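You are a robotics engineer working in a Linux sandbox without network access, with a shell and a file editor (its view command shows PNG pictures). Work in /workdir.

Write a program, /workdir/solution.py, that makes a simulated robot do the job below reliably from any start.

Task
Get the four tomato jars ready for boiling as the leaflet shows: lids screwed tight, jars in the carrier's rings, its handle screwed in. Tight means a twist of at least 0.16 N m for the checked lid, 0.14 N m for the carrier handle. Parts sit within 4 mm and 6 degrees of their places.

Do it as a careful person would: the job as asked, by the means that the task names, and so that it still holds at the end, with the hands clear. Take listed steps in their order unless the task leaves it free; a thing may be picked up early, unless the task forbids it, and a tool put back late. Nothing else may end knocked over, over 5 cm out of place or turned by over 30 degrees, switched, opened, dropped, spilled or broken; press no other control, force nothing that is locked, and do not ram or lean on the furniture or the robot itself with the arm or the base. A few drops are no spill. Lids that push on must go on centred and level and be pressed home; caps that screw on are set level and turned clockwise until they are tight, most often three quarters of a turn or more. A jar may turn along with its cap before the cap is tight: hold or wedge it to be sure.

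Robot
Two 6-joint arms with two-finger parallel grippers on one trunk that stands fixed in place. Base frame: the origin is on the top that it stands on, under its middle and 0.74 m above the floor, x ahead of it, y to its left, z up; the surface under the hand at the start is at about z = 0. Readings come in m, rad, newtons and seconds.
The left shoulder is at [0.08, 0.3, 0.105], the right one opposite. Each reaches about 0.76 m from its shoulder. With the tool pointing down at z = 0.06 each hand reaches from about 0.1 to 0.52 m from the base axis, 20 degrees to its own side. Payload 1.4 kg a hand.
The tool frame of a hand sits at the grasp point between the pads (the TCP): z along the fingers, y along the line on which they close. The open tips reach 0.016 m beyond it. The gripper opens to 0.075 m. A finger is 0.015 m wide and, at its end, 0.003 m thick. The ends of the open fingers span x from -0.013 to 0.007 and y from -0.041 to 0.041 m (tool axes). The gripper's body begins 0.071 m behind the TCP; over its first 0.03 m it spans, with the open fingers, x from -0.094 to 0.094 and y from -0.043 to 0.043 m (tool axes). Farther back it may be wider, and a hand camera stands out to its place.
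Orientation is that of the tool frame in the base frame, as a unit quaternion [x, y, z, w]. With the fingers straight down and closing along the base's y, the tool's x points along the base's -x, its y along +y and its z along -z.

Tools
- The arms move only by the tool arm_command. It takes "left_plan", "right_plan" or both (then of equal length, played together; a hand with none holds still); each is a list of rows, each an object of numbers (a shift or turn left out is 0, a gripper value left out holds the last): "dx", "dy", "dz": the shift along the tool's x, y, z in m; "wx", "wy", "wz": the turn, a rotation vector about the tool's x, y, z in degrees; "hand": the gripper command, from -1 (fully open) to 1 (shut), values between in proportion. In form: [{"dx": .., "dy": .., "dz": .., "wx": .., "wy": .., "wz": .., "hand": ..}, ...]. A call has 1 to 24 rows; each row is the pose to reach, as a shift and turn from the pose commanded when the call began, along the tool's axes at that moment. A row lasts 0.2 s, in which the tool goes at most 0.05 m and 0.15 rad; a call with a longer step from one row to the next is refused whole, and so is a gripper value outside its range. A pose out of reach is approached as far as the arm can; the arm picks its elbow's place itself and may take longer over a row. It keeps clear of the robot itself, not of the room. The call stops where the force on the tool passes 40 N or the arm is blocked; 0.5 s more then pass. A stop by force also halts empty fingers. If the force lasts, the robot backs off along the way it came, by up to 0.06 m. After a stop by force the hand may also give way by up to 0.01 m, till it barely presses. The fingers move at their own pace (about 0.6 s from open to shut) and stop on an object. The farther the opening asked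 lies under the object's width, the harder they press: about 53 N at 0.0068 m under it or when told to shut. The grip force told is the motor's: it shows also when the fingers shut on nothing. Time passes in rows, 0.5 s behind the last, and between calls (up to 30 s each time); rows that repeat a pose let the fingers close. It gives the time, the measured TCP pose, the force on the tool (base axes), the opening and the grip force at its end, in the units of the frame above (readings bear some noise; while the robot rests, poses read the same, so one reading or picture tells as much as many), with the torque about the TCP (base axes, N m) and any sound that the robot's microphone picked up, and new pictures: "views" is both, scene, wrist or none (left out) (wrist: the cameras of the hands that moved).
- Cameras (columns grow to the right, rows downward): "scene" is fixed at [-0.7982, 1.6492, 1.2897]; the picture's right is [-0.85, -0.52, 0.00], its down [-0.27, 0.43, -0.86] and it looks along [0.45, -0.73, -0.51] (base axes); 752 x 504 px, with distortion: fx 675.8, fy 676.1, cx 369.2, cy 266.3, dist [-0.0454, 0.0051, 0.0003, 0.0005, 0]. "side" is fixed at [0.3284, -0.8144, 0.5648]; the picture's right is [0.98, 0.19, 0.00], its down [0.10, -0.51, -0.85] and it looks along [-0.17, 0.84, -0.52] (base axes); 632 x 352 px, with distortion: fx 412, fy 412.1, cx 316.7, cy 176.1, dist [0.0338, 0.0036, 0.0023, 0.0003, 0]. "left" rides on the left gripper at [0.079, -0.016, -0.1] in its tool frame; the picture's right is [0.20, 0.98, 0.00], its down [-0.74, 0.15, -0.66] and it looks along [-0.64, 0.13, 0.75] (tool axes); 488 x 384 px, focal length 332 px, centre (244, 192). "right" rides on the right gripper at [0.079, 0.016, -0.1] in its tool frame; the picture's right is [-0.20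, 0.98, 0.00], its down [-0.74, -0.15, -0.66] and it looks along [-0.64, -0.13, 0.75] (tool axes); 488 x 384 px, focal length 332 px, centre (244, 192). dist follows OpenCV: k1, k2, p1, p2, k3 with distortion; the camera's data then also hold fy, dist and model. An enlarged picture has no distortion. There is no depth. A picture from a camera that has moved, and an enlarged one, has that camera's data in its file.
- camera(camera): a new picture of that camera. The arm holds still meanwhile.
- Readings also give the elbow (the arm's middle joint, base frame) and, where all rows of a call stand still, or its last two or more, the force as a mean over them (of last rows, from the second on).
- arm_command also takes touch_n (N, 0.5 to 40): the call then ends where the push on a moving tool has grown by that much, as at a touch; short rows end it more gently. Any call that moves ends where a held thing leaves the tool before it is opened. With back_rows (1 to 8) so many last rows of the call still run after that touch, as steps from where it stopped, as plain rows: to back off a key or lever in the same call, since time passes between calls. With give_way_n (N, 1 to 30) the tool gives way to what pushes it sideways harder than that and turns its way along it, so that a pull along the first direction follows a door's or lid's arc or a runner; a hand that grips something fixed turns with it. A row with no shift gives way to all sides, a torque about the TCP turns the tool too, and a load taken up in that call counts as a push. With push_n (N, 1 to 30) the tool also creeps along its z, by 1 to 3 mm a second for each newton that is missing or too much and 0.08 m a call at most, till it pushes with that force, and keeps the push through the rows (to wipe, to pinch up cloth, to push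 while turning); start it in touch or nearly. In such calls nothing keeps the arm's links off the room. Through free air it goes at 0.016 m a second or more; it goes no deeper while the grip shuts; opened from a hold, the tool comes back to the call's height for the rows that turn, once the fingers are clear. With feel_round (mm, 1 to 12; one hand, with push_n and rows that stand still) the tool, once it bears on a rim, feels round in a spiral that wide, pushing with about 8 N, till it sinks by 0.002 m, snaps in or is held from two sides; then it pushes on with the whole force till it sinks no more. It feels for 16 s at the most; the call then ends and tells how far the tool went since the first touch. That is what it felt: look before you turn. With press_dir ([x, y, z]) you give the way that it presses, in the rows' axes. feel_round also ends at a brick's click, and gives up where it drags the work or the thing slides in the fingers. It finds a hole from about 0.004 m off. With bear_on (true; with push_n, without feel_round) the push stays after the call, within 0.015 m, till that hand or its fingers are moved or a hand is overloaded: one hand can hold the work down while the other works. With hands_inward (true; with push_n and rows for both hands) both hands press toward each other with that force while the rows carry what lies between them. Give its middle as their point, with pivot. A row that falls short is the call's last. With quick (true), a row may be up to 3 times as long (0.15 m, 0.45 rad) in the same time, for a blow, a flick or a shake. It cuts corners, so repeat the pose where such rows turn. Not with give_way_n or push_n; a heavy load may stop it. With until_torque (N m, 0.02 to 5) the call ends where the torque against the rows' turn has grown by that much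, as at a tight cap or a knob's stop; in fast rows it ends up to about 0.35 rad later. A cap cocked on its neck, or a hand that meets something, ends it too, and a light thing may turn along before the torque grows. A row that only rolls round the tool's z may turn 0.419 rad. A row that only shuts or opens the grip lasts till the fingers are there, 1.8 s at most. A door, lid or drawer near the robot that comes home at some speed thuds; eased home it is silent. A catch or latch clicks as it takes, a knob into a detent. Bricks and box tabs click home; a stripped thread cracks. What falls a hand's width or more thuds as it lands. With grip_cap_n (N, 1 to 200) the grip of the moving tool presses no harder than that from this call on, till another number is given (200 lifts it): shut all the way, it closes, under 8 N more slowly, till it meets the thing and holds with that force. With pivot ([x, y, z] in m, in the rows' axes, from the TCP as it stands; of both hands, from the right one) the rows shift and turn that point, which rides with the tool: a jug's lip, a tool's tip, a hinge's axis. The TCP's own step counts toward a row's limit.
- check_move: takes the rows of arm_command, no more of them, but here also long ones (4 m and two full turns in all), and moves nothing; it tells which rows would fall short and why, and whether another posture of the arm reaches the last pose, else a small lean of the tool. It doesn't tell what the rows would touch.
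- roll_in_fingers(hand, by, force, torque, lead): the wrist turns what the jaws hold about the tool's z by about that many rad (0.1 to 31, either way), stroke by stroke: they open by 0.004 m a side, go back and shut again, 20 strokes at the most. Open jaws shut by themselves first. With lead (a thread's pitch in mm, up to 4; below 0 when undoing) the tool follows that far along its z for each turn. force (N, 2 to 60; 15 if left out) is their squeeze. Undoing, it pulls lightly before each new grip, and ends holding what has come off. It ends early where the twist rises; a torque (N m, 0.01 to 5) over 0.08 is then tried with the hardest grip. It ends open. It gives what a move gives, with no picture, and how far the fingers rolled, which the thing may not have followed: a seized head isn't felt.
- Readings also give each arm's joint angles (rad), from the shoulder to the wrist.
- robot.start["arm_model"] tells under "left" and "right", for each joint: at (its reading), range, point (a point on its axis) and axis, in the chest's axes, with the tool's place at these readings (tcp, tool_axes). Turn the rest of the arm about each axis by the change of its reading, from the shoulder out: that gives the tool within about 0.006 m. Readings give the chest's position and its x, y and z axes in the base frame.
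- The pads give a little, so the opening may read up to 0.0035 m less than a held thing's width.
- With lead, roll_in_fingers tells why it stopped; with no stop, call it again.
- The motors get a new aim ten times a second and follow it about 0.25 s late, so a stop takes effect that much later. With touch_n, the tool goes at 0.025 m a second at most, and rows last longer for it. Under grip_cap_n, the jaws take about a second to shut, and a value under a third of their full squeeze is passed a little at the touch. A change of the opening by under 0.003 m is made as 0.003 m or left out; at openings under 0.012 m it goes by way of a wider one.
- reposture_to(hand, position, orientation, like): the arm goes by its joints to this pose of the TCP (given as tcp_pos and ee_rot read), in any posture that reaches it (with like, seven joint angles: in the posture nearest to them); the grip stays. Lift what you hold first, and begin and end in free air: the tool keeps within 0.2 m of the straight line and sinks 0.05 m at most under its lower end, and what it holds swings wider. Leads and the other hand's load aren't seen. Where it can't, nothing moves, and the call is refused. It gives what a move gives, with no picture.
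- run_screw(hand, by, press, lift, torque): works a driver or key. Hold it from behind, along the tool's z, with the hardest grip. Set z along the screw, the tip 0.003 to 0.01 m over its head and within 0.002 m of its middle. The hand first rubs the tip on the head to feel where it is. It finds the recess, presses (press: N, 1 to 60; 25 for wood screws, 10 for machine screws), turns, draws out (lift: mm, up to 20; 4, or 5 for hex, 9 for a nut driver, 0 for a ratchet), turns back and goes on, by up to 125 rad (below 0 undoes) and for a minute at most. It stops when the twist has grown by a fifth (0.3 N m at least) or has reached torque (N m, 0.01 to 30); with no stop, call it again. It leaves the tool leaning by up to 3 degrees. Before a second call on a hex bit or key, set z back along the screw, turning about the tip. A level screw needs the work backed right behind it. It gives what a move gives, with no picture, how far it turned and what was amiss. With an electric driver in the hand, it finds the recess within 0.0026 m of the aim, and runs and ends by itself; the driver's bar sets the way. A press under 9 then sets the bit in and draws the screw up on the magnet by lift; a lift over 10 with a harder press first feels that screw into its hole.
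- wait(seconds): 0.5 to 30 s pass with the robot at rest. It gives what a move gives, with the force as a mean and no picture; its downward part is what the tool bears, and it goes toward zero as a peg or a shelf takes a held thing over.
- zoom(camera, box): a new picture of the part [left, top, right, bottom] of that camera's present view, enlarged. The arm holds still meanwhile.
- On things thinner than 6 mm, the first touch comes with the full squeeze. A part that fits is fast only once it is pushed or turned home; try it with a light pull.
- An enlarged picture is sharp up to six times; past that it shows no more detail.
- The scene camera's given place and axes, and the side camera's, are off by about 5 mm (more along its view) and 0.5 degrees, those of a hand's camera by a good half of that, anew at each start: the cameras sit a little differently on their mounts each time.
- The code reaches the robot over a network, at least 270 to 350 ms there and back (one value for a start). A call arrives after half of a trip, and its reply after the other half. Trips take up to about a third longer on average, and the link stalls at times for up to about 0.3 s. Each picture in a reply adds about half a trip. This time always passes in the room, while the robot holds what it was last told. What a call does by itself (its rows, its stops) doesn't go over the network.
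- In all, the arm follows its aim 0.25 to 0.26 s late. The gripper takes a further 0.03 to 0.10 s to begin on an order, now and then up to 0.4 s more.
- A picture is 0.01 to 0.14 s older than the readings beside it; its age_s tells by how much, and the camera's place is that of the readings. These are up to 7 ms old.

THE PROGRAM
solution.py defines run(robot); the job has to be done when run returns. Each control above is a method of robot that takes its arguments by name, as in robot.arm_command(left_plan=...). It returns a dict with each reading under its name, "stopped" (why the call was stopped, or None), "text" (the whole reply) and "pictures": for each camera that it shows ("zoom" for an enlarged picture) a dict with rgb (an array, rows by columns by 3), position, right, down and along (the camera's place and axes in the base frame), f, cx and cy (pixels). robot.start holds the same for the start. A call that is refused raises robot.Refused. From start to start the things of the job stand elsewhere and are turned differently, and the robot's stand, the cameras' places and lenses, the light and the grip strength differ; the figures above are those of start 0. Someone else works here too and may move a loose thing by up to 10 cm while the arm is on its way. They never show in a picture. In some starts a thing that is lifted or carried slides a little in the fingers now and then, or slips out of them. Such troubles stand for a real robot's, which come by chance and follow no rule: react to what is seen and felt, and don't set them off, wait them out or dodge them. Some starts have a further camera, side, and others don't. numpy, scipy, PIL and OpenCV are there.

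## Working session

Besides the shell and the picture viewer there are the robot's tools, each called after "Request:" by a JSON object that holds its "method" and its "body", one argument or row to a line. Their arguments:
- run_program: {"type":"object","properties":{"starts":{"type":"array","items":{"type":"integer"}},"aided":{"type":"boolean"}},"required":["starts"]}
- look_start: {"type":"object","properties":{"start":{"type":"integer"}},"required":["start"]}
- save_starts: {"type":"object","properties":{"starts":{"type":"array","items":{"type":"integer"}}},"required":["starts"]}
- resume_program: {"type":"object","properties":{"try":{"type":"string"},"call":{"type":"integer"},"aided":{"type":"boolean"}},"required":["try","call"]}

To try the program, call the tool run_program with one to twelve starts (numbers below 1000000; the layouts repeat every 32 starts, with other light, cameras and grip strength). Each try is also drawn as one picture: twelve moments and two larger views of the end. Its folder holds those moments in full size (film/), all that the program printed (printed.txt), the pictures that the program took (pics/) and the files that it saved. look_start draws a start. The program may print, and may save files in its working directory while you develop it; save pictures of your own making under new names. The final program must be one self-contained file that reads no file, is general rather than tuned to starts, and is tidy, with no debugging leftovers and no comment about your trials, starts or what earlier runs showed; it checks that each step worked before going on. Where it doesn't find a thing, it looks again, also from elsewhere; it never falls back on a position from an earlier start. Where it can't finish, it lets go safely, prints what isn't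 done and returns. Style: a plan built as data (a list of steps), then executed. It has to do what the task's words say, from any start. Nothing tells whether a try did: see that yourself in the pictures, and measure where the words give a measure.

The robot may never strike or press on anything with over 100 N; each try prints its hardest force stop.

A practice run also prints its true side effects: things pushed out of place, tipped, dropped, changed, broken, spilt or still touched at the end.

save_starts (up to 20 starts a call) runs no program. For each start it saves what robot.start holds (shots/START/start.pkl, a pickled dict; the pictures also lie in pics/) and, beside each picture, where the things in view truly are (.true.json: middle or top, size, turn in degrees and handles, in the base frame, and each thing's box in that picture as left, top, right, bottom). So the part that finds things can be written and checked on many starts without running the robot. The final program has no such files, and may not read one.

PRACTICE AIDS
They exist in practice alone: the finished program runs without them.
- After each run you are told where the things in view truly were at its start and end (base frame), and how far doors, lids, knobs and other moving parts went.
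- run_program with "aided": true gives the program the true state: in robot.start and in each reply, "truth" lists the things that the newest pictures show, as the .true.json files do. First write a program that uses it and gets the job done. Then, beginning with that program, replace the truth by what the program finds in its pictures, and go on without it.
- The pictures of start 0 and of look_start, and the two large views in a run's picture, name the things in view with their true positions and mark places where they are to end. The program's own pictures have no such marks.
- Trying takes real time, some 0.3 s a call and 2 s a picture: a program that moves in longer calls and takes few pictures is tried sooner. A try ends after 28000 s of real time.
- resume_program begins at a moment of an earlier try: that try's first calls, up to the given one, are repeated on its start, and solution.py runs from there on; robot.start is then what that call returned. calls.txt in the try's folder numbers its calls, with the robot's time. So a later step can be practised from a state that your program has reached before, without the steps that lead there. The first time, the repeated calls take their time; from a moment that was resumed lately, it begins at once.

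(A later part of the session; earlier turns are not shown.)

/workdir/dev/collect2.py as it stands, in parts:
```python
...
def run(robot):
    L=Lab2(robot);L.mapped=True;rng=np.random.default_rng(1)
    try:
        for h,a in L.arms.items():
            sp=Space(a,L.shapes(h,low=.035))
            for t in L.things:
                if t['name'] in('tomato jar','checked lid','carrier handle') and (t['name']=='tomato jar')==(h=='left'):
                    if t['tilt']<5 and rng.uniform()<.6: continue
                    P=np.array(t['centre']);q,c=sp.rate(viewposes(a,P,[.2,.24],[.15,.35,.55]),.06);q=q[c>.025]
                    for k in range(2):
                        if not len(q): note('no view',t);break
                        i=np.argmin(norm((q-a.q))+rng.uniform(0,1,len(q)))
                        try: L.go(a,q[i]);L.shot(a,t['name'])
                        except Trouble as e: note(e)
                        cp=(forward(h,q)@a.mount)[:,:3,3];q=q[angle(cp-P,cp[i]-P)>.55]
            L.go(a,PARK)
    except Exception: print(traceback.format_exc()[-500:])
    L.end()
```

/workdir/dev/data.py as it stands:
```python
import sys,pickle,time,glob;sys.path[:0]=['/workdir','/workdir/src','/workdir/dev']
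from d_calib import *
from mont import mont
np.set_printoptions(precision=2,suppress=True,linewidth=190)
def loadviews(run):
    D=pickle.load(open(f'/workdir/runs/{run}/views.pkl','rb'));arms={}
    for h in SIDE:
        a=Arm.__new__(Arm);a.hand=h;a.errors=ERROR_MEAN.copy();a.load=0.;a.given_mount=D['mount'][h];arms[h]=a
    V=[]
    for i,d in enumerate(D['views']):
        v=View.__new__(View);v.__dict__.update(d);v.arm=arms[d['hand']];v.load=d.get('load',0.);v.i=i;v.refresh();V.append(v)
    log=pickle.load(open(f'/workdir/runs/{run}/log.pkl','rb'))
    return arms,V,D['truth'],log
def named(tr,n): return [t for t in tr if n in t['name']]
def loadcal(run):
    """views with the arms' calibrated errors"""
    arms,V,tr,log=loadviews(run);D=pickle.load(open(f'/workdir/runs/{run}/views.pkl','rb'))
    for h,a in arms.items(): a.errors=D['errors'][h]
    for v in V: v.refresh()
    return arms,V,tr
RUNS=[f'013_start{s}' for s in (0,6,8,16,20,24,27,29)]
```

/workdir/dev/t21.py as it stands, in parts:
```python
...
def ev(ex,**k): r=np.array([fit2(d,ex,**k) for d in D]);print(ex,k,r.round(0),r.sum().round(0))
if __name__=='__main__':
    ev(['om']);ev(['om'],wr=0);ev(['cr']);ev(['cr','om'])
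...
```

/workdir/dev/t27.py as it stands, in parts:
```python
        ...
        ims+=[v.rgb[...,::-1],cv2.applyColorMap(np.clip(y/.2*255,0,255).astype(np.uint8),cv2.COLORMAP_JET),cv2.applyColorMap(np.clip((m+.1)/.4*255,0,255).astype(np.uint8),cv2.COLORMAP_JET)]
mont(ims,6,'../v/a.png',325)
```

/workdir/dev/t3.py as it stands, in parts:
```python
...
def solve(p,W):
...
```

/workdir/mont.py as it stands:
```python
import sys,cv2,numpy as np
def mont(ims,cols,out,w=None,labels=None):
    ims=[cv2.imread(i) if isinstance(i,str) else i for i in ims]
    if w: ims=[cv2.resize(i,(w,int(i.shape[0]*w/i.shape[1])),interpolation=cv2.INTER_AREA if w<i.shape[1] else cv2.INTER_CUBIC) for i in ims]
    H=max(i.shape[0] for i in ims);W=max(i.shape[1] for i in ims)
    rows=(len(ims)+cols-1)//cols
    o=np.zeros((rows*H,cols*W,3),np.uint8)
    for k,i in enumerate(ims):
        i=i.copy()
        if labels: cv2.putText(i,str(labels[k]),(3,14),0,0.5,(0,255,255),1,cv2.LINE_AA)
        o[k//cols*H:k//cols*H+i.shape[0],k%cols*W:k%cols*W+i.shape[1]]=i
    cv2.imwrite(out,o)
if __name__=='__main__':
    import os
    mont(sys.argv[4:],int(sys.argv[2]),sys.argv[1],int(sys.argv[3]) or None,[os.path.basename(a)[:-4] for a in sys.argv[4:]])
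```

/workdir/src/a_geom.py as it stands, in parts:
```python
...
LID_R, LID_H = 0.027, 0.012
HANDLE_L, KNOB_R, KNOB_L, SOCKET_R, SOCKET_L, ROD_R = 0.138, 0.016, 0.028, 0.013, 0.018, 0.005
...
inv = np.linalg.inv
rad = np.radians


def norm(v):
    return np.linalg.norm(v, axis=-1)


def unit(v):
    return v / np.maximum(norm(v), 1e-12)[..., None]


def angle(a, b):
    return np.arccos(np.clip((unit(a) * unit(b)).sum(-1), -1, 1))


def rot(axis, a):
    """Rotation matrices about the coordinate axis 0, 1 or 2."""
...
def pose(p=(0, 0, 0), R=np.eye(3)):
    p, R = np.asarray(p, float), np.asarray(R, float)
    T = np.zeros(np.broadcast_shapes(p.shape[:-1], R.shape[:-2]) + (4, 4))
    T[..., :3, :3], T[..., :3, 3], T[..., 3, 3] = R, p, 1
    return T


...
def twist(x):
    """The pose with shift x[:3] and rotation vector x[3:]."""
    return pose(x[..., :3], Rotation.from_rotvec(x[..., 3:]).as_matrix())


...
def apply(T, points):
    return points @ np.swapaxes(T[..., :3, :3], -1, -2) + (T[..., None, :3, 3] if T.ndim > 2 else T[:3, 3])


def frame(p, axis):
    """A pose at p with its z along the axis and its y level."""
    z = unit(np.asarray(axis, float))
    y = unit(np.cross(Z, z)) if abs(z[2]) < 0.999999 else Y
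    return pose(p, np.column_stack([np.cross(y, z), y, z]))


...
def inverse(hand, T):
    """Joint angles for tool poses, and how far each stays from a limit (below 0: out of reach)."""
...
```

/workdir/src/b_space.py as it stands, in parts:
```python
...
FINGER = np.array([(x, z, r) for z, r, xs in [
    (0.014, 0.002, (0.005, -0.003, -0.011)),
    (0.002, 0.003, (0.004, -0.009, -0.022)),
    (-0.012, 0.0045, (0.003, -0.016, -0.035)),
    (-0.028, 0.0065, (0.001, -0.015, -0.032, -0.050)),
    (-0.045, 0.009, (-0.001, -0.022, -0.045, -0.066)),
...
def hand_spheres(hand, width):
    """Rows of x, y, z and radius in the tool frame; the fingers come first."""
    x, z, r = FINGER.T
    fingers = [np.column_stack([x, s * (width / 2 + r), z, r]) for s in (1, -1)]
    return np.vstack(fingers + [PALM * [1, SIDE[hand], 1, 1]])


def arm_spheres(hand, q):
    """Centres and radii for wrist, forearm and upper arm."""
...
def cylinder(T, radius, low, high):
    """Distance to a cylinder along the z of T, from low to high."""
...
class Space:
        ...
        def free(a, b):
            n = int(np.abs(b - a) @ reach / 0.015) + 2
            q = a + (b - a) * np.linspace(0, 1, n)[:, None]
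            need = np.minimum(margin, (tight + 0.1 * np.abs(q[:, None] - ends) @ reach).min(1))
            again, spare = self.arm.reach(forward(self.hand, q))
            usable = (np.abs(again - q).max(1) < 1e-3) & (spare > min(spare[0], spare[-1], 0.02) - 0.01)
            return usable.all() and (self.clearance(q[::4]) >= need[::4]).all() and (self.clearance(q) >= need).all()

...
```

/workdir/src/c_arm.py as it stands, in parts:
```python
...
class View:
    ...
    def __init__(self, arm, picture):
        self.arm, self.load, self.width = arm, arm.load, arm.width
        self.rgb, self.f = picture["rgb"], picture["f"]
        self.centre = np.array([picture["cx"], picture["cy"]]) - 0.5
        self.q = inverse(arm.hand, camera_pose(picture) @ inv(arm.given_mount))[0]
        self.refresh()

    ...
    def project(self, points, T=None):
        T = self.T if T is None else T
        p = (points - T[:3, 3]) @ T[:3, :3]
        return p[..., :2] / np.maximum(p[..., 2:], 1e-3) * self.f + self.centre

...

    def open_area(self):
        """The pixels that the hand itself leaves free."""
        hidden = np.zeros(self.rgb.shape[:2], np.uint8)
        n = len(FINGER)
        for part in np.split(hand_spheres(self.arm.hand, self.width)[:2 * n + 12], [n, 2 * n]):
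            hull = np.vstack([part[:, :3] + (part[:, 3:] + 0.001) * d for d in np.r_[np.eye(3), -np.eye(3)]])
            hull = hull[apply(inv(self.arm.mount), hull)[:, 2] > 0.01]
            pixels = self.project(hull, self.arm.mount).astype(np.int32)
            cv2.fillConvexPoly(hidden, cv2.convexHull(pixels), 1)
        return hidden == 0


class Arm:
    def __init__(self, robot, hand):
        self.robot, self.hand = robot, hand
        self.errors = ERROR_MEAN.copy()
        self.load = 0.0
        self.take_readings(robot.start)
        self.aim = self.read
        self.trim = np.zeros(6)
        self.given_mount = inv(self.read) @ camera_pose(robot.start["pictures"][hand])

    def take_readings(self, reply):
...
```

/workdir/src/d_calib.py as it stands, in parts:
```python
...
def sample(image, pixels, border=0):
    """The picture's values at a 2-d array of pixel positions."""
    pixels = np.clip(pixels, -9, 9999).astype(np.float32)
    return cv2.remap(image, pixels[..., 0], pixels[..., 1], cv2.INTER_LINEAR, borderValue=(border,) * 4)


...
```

View /workdir/v/a.png

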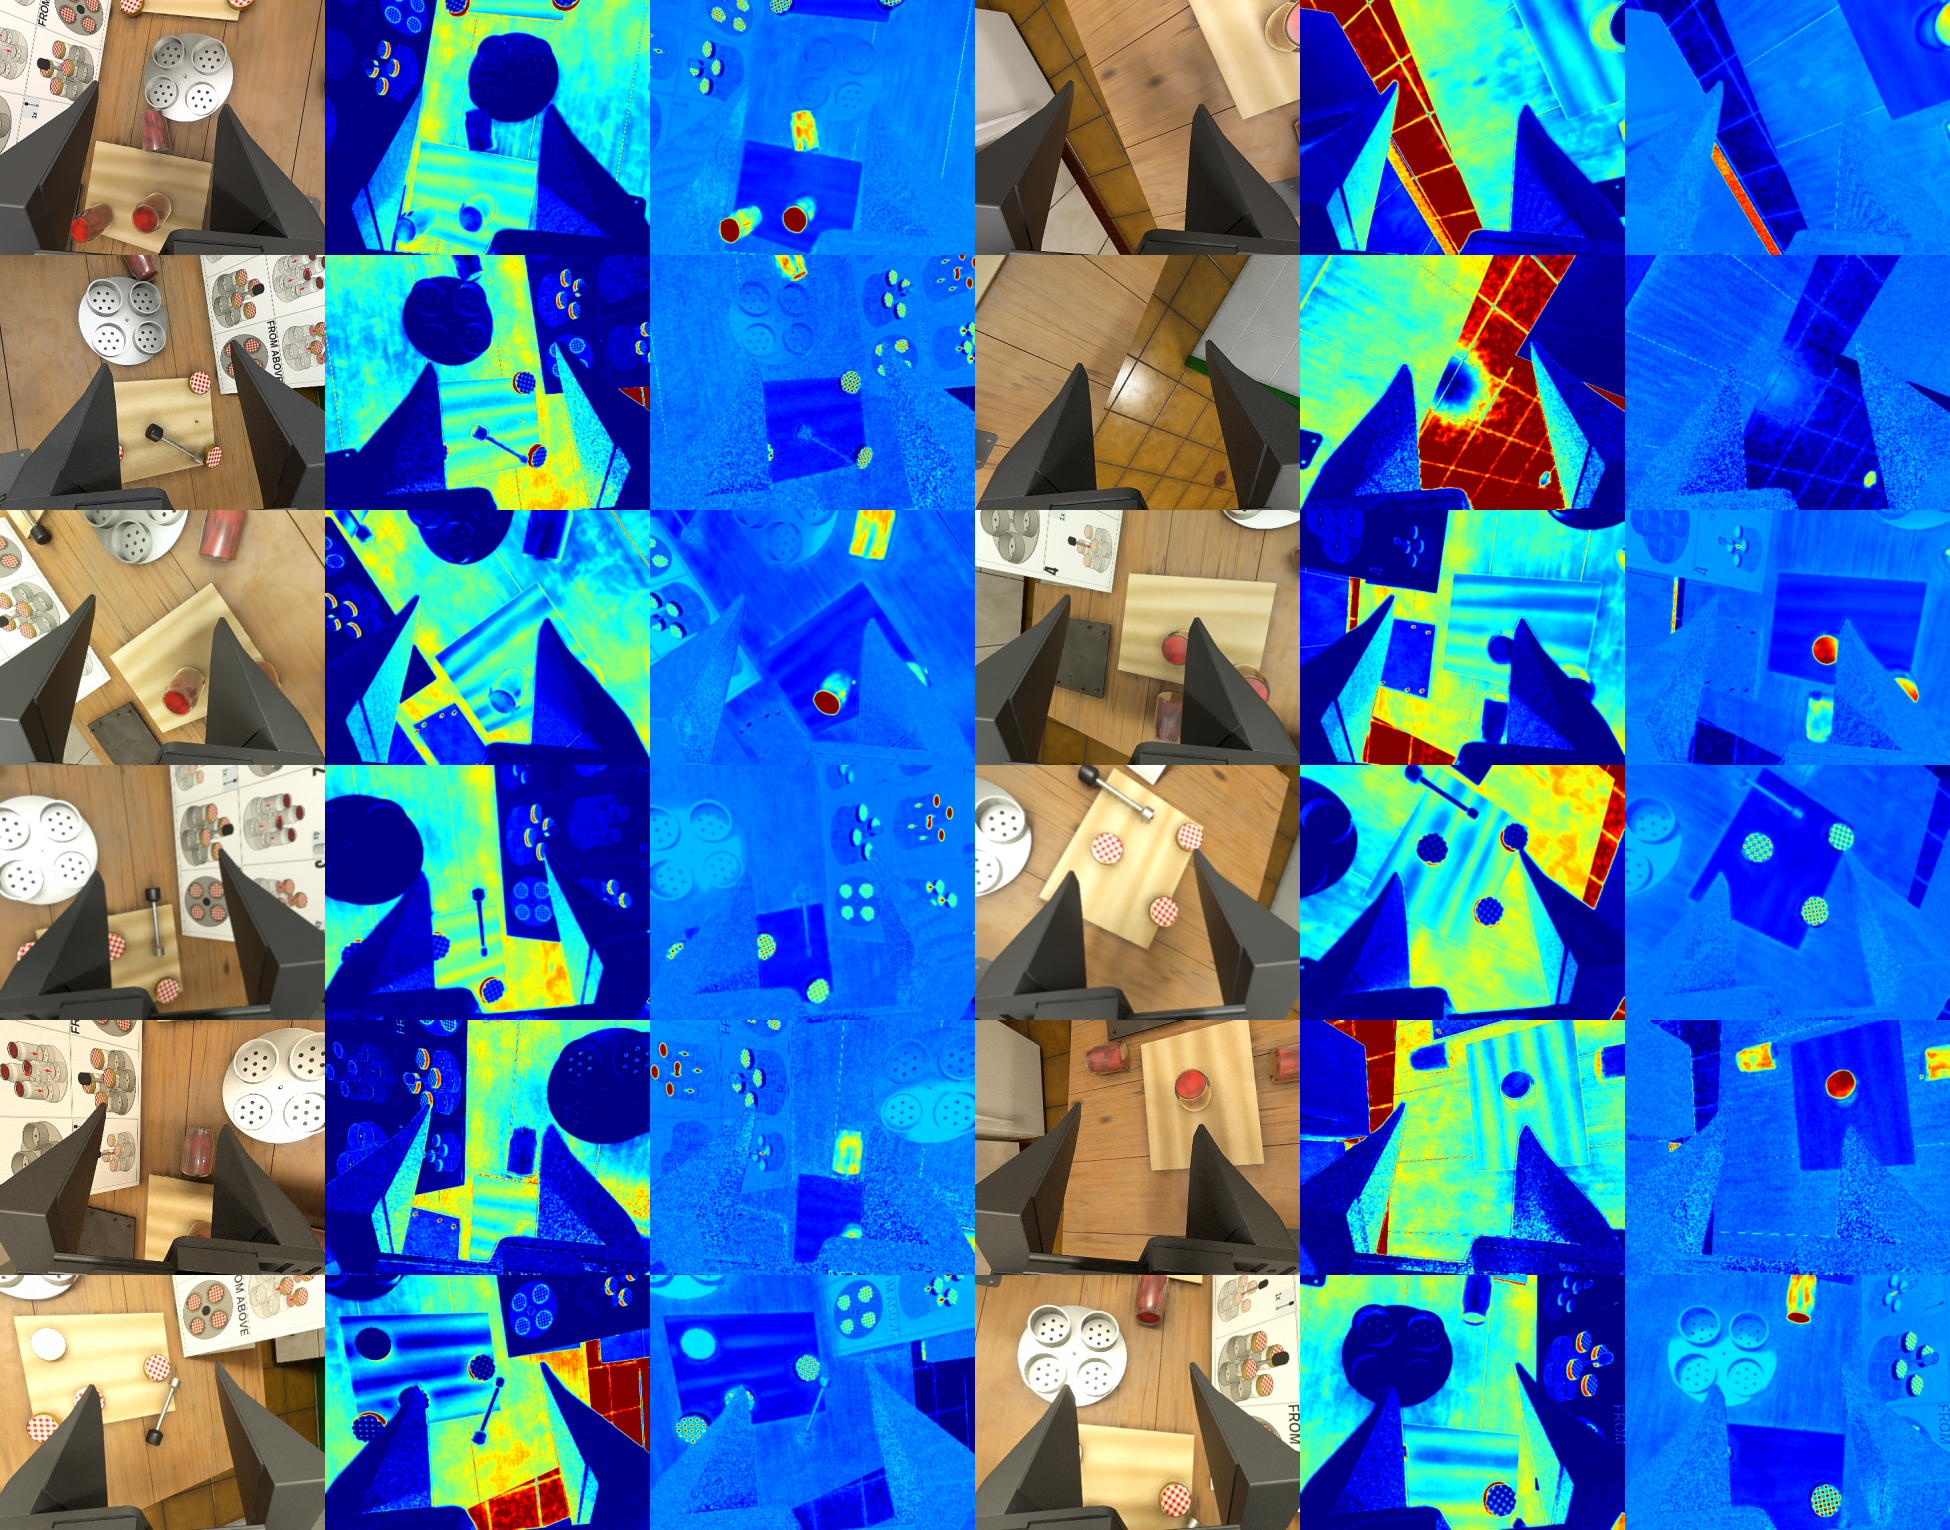

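```bash
cd /workdir; python3 - <<'E'
import re
p='src/c_arm.py';s=open(p).read()
s=s.replace('''        self.rgb, self.f = picture["rgb"], picture["f"]
''','''        self.rgb, self.f = picture["rgb"], picture["f"]
        self.free = None
''')
old=s[s.index('    def open_area(self):'):s.index('class Arm:')]
new='''    def open_area(self):
        """The pixels that the hand itself leaves free."""
        hidden = np.zeros(self.rgb.shape[:2], np.uint8)
        n = len(FINGER)
        for part in np.split(hand_spheres(self.arm.hand, self.width)[:2 * n + 12], [n, 2 * n]):
            hull = np.vstack([part[:, :3] + (part[:, 3:] + 0.001) * d for d in np.r_[np.eye(3), -np.eye(3)]])
            hull = hull[apply(inv(self.arm.mount), hull)[:, 2] > 0.01]
            pixels = self.project(hull, self.arm.mount).astype(np.int32)
            cv2.fillConvexPoly(hidden, cv2.convexHull(pixels), 1)
        return hidden == 0

    def hide(self, spheres):
        """Mark what is left free by the hand and by these spheres (rows of x, y, z, radius)."""
        self.free = self.open_area().astype(np.uint8) * 255
        for *centre, radius in spheres:
            way = np.array(centre) - self.T[:3, 3]
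            if angle(way, self.T[:3, 2]) + np.arcsin(min(radius / norm(way), 1)) < 1.45:
                rim = apply(frame(centre, way), radius * CIRCLE[::4] / np.sqrt(1 - (radius / norm(way)) ** 2))
                cv2.fillConvexPoly(self.free, self.project(rim).astype(np.int32), 0)


'''
s=s.replace(old,new)
s=s.replace('''        self.load = 0.0
        self.take''','''        self.load, self.white = 0.0, np.ones(3)
        self.take''')
open(p,'w').write(s)
p='src/a_geom.py';s=open(p).read()
s=s.replace('''rad = np.radians
''','''rad = np.radians
CIRCLE = np.array([[np.cos(a), np.sin(a), 0] for a in np.arange(48) * np.pi / 24])
''')
open(p,'w').write(s)
E
cat > src/e_see.py <<'E'
from d_calib import *  # DEV
# ---------------------------------------------------------------------------
# Colours
# ---------------------------------------------------------------------------


def ramp(value, zero, one):
    return np.clip((value - zero) / (one - zero), 0, 1)


def white_of(views):
    """A camera's colour cast, from the paper and steel in its pictures."""
    pixels = np.vstack([view.rgb[::4, ::4].reshape(-1, 3) for view in views]).astype(float)
    pixels = pixels[(pixels.max(1) < 250) & (pixels.min(1) > 110)]
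    blue = pixels[:, 2] / pixels.sum(1)
    if (blue > 0.28).sum() < 500:
        return np.array([1.04, 1.02, 0.94])
    white = np.median(pixels[blue > np.percentile(blue[blue > 0.28], 40)], 0)
    return white / white.mean()


class Tones:
    """How red, how like wood and how dark a view is at given pixels, and whether these are in sight."""

    def __init__(self, view, pixels):
        flat = pixels.reshape(-1, pixels.shape[-2], 2)
        colour = sample(view.rgb, flat).reshape(pixels.shape[:-1] + (3,)) / view.arm.white.astype(np.float32)
        r, g, b = np.moveaxis(colour, -1, 0)
        total = r + g + b + 25
        self.red, self.wood = (r - 2 * g + b) / total, (3 * g - 2 * b - r) / total
        self.dark = np.log((3 * np.percentile(view.rgb[::16, ::16], 70) + 25) / total)
        self.free = sample(view.free, flat).reshape(total.shape) > 250


def plain(tones):
    return ramp(tones.wood, 0.075, 0.015)


def checked(tones):
    return ramp(tones.wood, 0.13, 0.02)


def tomato(tones):
    return ramp(tones.red, 0.0, 0.4)


def behind_glass(tones):
    return ramp(tones.wood, 0.05, -0.1)


def black(tones):
    return (ramp(tones.wood, 0.09, 0.03) + ramp(tones.dark, 0.5, 1.3)) / 2


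# ---------------------------------------------------------------------------
# Fitting outlines. A model lists cylinders along z: radius, low, high, colour.
# ---------------------------------------------------------------------------

LID_TOP = [(0.025, LID_H / 2, LID_H / 2, checked)]
JAR_TOP = [(0.0215, 0.036, 0.036, tomato)]
JAR_SIDE = [(0.024, -0.036, 0.024, behind_glass), (0.021, 0.024, 0.036, behind_glass)]
HANDLE_SIDE = [(KNOB_R, HANDLE_L / 2 - KNOB_L, HANDLE_L / 2, black),
               (ROD_R, SOCKET_L - HANDLE_L / 2, HANDLE_L / 2 - KNOB_L, plain),
               (SOCKET_R, -HANDLE_L / 2, SOCKET_L - HANDLE_L / 2, plain)]


def outline(model, eye):
    """For each cylinder, the points of its outline from the eye, and the outline's direction there."""
    across = np.cross(Z, CIRCLE)
    for k, (radius, low, high, _) in enumerate(model):
        if low == high:
            shown = np.full(len(CIRCLE), eye[2] - high > 0.2 * norm(eye))
            yield radius * CIRCLE[shown] + high * Z, across[shown]
            continue
        side = CIRCLE @ eye > radius
        tops, bottoms = side != (eye[2] > high), side != (eye[2] < low)
        step = 1 if radius > 0.02 else 2
        points = [(radius * CIRCLE[tops] + high * Z)[::step], (radius * CIRCLE[bottoms] + low * Z)[::step]]
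        along = [across[tops][::step], across[bottoms][::step]]
        if norm(eye[:2]) > 1.2 * radius:
            heights = np.arange(low + 0.002, high, 0.004)[:, None] * Z
            for sign in (1, -1):
                a = np.arctan2(eye[1], eye[0]) + sign * np.arccos(radius / norm(eye[:2]))
                points.append(radius * rot(2, a)[:, 0] + heights)
                along.append(np.tile(Z, (len(heights), 1)))
        points, along = np.vstack(points), np.vstack(along)
        shown = np.ones(len(points), bool)
        rays = points[:, None] + unit(eye - points)[:, None] * np.arange(-0.15, 0.15, 0.003)[:, None]
        for other in model[:k] + model[k + 1:]:
            shown &= cylinder(pose(), *other[:3])(rays).min(1) > 0.001
        yield points[shown], along[shown]


def edges(view, model, T, shift, within):
    """Outline points in sight, their outward normals in the picture, how far out the edge lies, and if one does."""
    eye = apply(inv(T), view.T[:3, 3])
    scale = view.f / norm(eye)
    step = max(0.0004 * scale, 0.5)
    half = int(max(within * scale, 1.5) / step + 1)
    offsets = np.arange(-half - 3, half + 3) * step + step / 2
    found = []
    for (points, along), (_, low, high, colour) in zip(outline(model, eye), model):
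        if not len(points):
            continue
        pixels = view.project(apply(T, points))
        ways = unit(view.project(apply(T, points + 1e-4 * along)) - pixels)
        normals = ways[:, ::-1] * [1, -1]
        normals *= np.sign(((pixels - view.project(apply(T, (low + high) / 2 * Z))) * normals).sum(1))[:, None]
        lines = pixels[:, None] + shift + normals[:, None] * offsets[:, None]
        tones = Tones(view, lines + ways[:, None] * np.array([-2, 0, 2])[:, None, None, None] * step)
        profile = colour(tones).mean(0)
        drop = ndimage.correlate1d(profile, np.array([2, 3, 3, -3, -3, -2]) / 8, axis=1)[:, 3:-2]
        drop *= ndimage.minimum_filter1d(tones.free.all(0), 6, axis=1)[:, 3:-2]
        at = np.clip((drop * (1 - 0.4 * np.linspace(-1, 1, 2 * half + 1) ** 2)).argmax(1), 1, 2 * half - 1)
        before, peak, after = (drop[np.arange(len(at)), at + k] for k in (-1, 0, 1))
        fine = np.clip((after - before) / np.maximum(4 * peak - 2 * before - 2 * after, 1e-3), -1, 1)
        sight = tones.free[1, :, half:half + 6].all(1)
        found.append([part[sight] for part in (points, normals, (at - half + fine) * step, peak > 0.2)])
    return [np.concatenate(parts) for parts in zip(*found)] or [np.zeros((0, 3)), np.zeros((0, 2)), np.zeros(0), np.zeros(0, bool)]


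def fit_outline(model, guess, views, spread, within=0.012, trust_last=False):
    """The pose whose outline best fits the edges in the views, with a share of fitting points for each view.

    spread is how far the guess may be off: level, in height, in heading (rad) and in slope (rad)."""
    T, shifts = guess, np.zeros((len(views), 2))
    level_axis = np.cross(Z, guess[:3, 2])
    axes = guess[:3, :3] if norm(level_axis) < 0.5 else frame(Z, guess[:3, 2])[:3, :3]
    moves = np.zeros((5, 6))
    moves[:3, :3], moves[3:, 3:] = np.diag(np.array(spread)[[0, 0, 1]]), (axes[:, :2] * spread[2:]).T
    loose = np.array([0.0045 * view.f for view in views])
    if trust_last:
        loose[-1] *= 0.1
    x = np.zeros(5 + 2 * len(views))

    def posed(x):
        move = x[..., :5] @ moves
        return pose(guess[:3, 3] + move[..., :3], twist(move)[..., :3, :3] @ guess[:3, :3])
    for within in np.maximum(within * np.array([1, 0.7, 0.45, 0.3, 0.2, 0.1, 0.1]), 0.002):
        rows, gaps, doubts, shares = [], [], [], []
        nearby = posed(x[:5] + 1e-3 * np.eye(5))
        for k, view in enumerate(views):
            points, normals, gap, hit = edges(view, model, T, shifts[k], within)
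            scale = view.f / norm(view.T[:3, 3] - T[:3, 3])
            shares.append(((hit & (np.abs(gap) < max(0.0012 * scale, 1.0))).sum(), len(hit)))
            change = view.project(apply(nearby, points[hit])) - view.project(apply(T, points[hit]))
            J = np.zeros((hit.sum(), len(x)))
            J[:, :5], J[:, 5 + 2 * k:7 + 2 * k] = (change * normals[hit]).sum(-1).T / 1e-3, normals[hit] * loose[k]
            rows.append(J)
            gaps.append(gap[hit])
            doubts.append(np.full(hit.sum(), np.hypot(0.7, max(0.0005, within / 5) * scale)))
        J, gap, doubt = np.vstack(rows), np.concatenate(gaps), np.concatenate(doubts)
        step = np.zeros(len(x))
        for _ in range(5):
            weight = 1 / (doubt ** 2 + (gap - J @ step) ** 2)
            step = np.linalg.solve(J.T * weight @ J + np.eye(len(x)), J.T @ (weight * gap) - x)
        x += step
        T, shifts = posed(x), x[5:].reshape(-1, 2) * loose[:, None]
    return T, np.array(shares, float)
E
cat > dev/t28.py <<'E'
from data import *
from e_see import *
def robot_spheres(v):
    q=inverse(v.hand,v.tool)[0];c,r=arm_spheres(v.hand,q)
    S=[[*c[k],r[k]] for k in range(8,13)]+[[0.06,s*.3,z,.042] for s in(1,-1) for z in (.02,.06,.1)]+[[0,0,.03,.055],[0,0,.07,.055]]+[[-.28*z,0,.06+z,.04] for z in np.arange(0,.3,.05)]
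    return np.array(S)
def prep(run):
    arms,V,tr=loadcal(run)
    for h,a in arms.items(): a.white=white_of([v for v in V if v.hand==h and v.tag=='survey'])
    for v in V: v.hide(robot_spheres(v))
    return arms,V,tr
def draw(v,model,T,size=200,half=.05):
    eye=apply(inv(T),v.T[:3,3]);c=v.project(T[:3,3]);k=size/(2*half*v.f/norm(eye))
    M=np.array([[k,0,size/2-k*c[0]],[0,k,size/2-k*c[1]]]);im=cv2.warpAffine(np.ascontiguousarray(v.rgb[...,::-1]),M,(size,size),flags=cv2.INTER_CUBIC)
    for p,_ in outline(model,eye):
        for u in v.project(apply(T,p))@M[:,:2].T+M[:,2]: cv2.circle(im,(int(round(u[0])),int(round(u[1]))),0,(0,255,0),2)
    return im
def insight(v,T,model): return len(edges(v,model,T,np.zeros(2),.002)[0])>25
if __name__=='__main__':
  ims=[];E={'lid':[],'jar':[]}
  for run in RUNS:
    arms,V,tr=prep(run);print(run,[a.white for a in arms.values()])
    for key,name,model in (('lid','checked lid',LID_TOP),('jar','tomato jar',JAR_TOP)):
        for t in named(tr,name):
            if t['tilt']>40: continue
            G=pose(np.array(t['centre'])+[.003,-.003,.002]);vs=[v for v in V if v.tag=='survey' and insight(v,G,model)]
            T,sh=fit_outline(model,G,vs,[.02,.01,.3,.3] if key=='lid' else [.02,.01,.005,.005])
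            e=np.r_[(T[:3,3]-t['centre'])*1e3,np.degrees(angle(T[:3,2],Z))-t['tilt']];E[key].append(e)
            if norm(e[:3])>2.5 or abs(e[3])>3: print('  ',key,t['centre'],t['tilt'],e,(sh[:,0]/np.maximum(sh[:,1],1)).round(1))
            for v in V:
                if v.tag==name and norm(v.project(T[:3,3])-v.centre)<60 and len(ims)<60 and run in RUNS[::2]: ims.append(draw(v,model,fit_outline(model,T,vs+[v],[.02,.01,.3,.3] if key=='lid' else [.02,.01,.005,.005],trust_last=True)[0],half=.06 if key=='jar' else .035))
  for k,e in E.items(): print(k,np.mean(e,0),np.std(e,0))
  mont(ims,9,'../v/a.png')
E
cd dev; time python3 t28.py
```

```text
013_start0 [array([1.04, 1.01, 0.96]), array([1.01, 1.01, 0.98])]
   lid [0.252, -0.179, 0.016] 0 [-1.08  0.53  2.25  0.88] [0.9 1.  1. ]
   lid [0.15, -0.223, 0.006] 0 [1.16 1.42 2.5  2.57] [0.9 0.9 1. ]
   lid [0.305, -0.278, 0.016] 0 [-1.24  1.18  2.7   4.7 ] [0.9 1.  1.  0.8]
   jar [0.298, 0.337, 0.051] 0 [-1.64  0.92  4.65  0.02] [0.4 0.8 0. ]
   jar [0.238, 0.196, 0.051] 0 [-0.8   1.24  4.75  0.01] [0.6 0.  0.6]
   jar [0.414, 0.372, 0.051] 0 [ 2.4   2.4  -3.6   0.21] [1.  0.9 0.8]
013_start6 [array([1.05, 1.01, 0.94]), array([1.  , 1.01, 0.99])]
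   lid [0.223, -0.24, 0.016] 0 [-0.03 -0.09  2.58  4.05] [1.  1.  0.8]
   lid [0.44, -0.133, 0.016] 0 [ 1.42  0.69 -2.17  0.55] [1. 1. 1. 1. 1. 1.]
   lid [0.447, -0.304, 0.015] 20 [-1.24  1.48  1.67 -1.  ] [1.  1.  1.  1.  0.5]
   jar [0.425, 0.338, 0.051] 0 [ 3.66  1.76 -5.86  0.38] [0.9 0.9 0.8]
013_start8 [array([0.97, 1.03, 1.  ]), array([0.97, 1.02, 1.01])]
   lid [0.151, -0.105, 0.006] 0 [0.64 1.21 4.08 3.44] [0.9 0.9 1.  0.7 1. ]
   lid [0.426, -0.023, 0.016] 0 [-1.71  0.38  4.05  3.09] [0.9 0.9 0.9 1.  0.9 0.9 0.9]
   lid [0.46, -0.186, 0.016] 0 [-4.13  2.45  7.28  2.51] [1.  0.9 1.  1.  1. ]
   jar [0.384, 0.386, 0.051] 0 [ 2.3  -0.55 -3.89  0.13] [0.9 1.  0.8 0.8]
   jar [0.351, 0.288, 0.051] 0 [ 1.8  -0.73 -4.66  0.23] [0.9 0.9 0.4 0.7]
013_start16 [array([1.04, 1.01, 0.95]), array([0.99, 1.01, 0.99])]
   lid [0.272, -0.014, 0.013] 17 [-1.01  0.48  5.21  0.16] [1.  0.8 0.8 0.8 0.9 0.9 1. ]
   lid [0.212, -0.156, 0.016] 0 [0.11 1.38 2.5  1.5 ] [1.  1.  0.9 0.9]
   lid [0.415, -0.019, 0.015] 20 [-1.57  1.01  4.6  -0.15] [0.9 0.9 1.  1.  1.  1. ]
   jar [0.265, 0.297, 0.051] 0 [-0.34  0.15  9.43  0.01] [0.7 0.3]
   jar [0.352, 0.317, 0.051] 0 [ 2.04  0.51 -3.73  0.18] [1.  0.9 0.7 0.9]
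013_start20 [array([1.03, 1.04, 0.93]), array([1.02, 1.03, 0.95])]
   lid [0.202, -0.274, 0.014] 18 [-1.05  2.66  1.09 -5.96] [0.9 0.8]
   lid [0.284, -0.424, 0.016] 0 [-1.09  1.59  2.73  4.37] [0.8 1.  1.  1. ]
   lid [0.33, -0.287, 0.016] 0 [-3.13  1.8   4.23  3.6 ] [0.9 0.8 1. ]
   lid [0.432, -0.408, 0.016] 0 [-5.34  2.28  6.63  1.5 ] [0.8 0.9 0.9 1. ]
   jar [0.335, 0.201, 0.051] 0 [ 1.86  1.33 -5.41  0.37] [0.8 0.8 0.9 0.6 0.8]
013_start24 [array([0.98, 1.01, 1.  ]), array([1.03, 1.01, 0.96])]
   jar [0.231, 0.463, 0.051] 0 [-0.08  3.06 -2.85  0.09] [0.  1.  0.9]
   jar [0.356, 0.466, 0.051] 0 [ 2.41  2.69 -5.38  0.32] [0.9 1.  0.8 1. ]
   jar [0.415, 0.315, 0.051] 0 [ 5.61  1.47 -7.71  0.56] [0.8 0.8 1.  0.7]
013_start27 [array([1.03, 1.02, 0.95]), array([1.07, 1.01, 0.92])]
   lid [0.216, -0.059, 0.016] 0 [-0.72  1.35  5.51  2.64] [0.9 0.8 0.9 0.9 0.9 1. ]Traceback (most recent call last):
  File "/workdir/dev/t28.py", line 27, in <module>
    T,sh=fit_outline(model,G,vs,[.02,.01,.3,.3] if key=='lid' else [.02,.01,.005,.005])
         ~~~~~~~~~~~^^^^^^^^^^^^^^^^^^^^^^^^^^^^^^^^^^^^^^^^^^^^^^^^^^^^^^^^^^^^^^^^^^^
  File "/workdir/src/e_see.py", line 152, in fit_outline
    J, gap, doubt = np.vstack(rows), np.concatenate(gaps), np.concatenate(doubts)
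                    ~~~~~~~~~^^^^^^
    return _nx.concatenate(arrs, 0, dtype=dtype, casting=casting)
           ~~~~~~~~~~~~~~~^^^^^^^^^^^^^^^^^^^^^^^^^^^^^^^^^^^^^^^
ValueError: need at least one array to concatenate

real	0m2.334s
user	0m2.337s
sys	0m0.145s
```

```bash
cd /workdir/dev; cat > t29.py <<'E'
from t28 import *
import e_see
ims=[];G={'lid':[],'jar':[]}
for run in RUNS:
    arms,V,tr=prep(run)
    for key,name,model in (('lid','checked lid',LID_TOP),('jar','tomato jar',JAR_TOP)):
        for t in named(tr,name):
            if t['tilt']>3: continue
            T=pose(t['centre'])
            for v in V:
                if v.tag=='calib': continue
                p,n,g,hit=edges(v,model,T,np.zeros(2),.004)
                if hit.sum()>44:
                    eye=apply(inv(T),v.T[:3,3]);s=v.f/norm(eye);u=unit(p*[1,1,0]);px=((v.project(apply(T,p+.001*u))-v.project(apply(T,p)))*n).sum(1);c=u[:,:2]@unit(eye[:2]);sn=u[:,:2]@(unit(eye[:2])[::-1]*[1,-1])
                    x=np.linalg.lstsq(np.c_[c*0+1,c,sn,c*c][hit],(g/px)[hit],rcond=None)[0];G[key].append([norm(eye),np.degrees(angle(eye,Z)),*x])
                    if v.tag==name and len(ims)<16+(key=='jar')*16 and norm(eye)<.26: ims.append(draw(v,model,T,240,.06 if key=='jar' else .035))
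for k,g in G.items():
    g=np.array(g)
    for near in (1,0):
        for a0,a1 in ((0,15),(15,25),(25,35),(35,60)):
            m=((g[:,0]<.27)==near)&(g[:,1]>a0)&(g[:,1]<a1)
            if m.sum(): print(k,near,a0,m.sum(),g[m].mean(0),g[m].std(0)[2:])
mont(ims,8,'../v/a.png')
E
python3 t29.py
```

```text
lid 1 0 5 [ 0.22  9.82 -0.07  0.43  0.09 -0.  ] [0.27 0.74 0.69 0.44]
lid 1 15 7 [ 0.22 20.15  0.18  0.07  0.11 -0.19] [0.32 0.84 0.73 0.31]
lid 1 25 10 [ 0.23 30.34 -0.31 -0.23 -0.19  0.22] [0.12 1.22 0.59 0.3 ]
lid 1 35 3 [ 0.26 38.32 -0.43 -0.5  -0.15  0.43] [0.09 0.55 0.67 0.42]
lid 0 0 19 [ 0.41 10.03  0.36  0.01  0.22 -0.17] [0.44 0.73 1.09 0.41]
lid 0 15 28 [ 0.42 20.27  0.02 -0.03  0.74  0.32] [0.26 0.79 0.96 0.42]
lid 0 25 27 [ 0.46 29.58  0.15 -0.21  0.56  0.34] [0.42 0.77 0.82 0.41]
lid 0 35 25 [ 0.43 43.52 -0.04 -0.1   0.27  0.54] [0.47 0.95 0.99 0.44]
jar 1 25 5 [ 0.22 30.54 -0.33 -1.08 -0.27 -1.95] [0.13 0.36 0.6  0.15]
jar 0 15 17 [ 0.39 20.4  -0.16 -0.51 -0.41 -0.63] [0.33 0.92 0.66 0.37]
jar 0 25 13 [ 0.42 28.7  -0.25 -0.84  0.28 -1.17] [0.32 0.93 1.09 0.53]
jar 0 35 1 [ 0.42 37.54 -0.3   0.78 -0.45 -0.98] [0. 0. 0. 0.]
```

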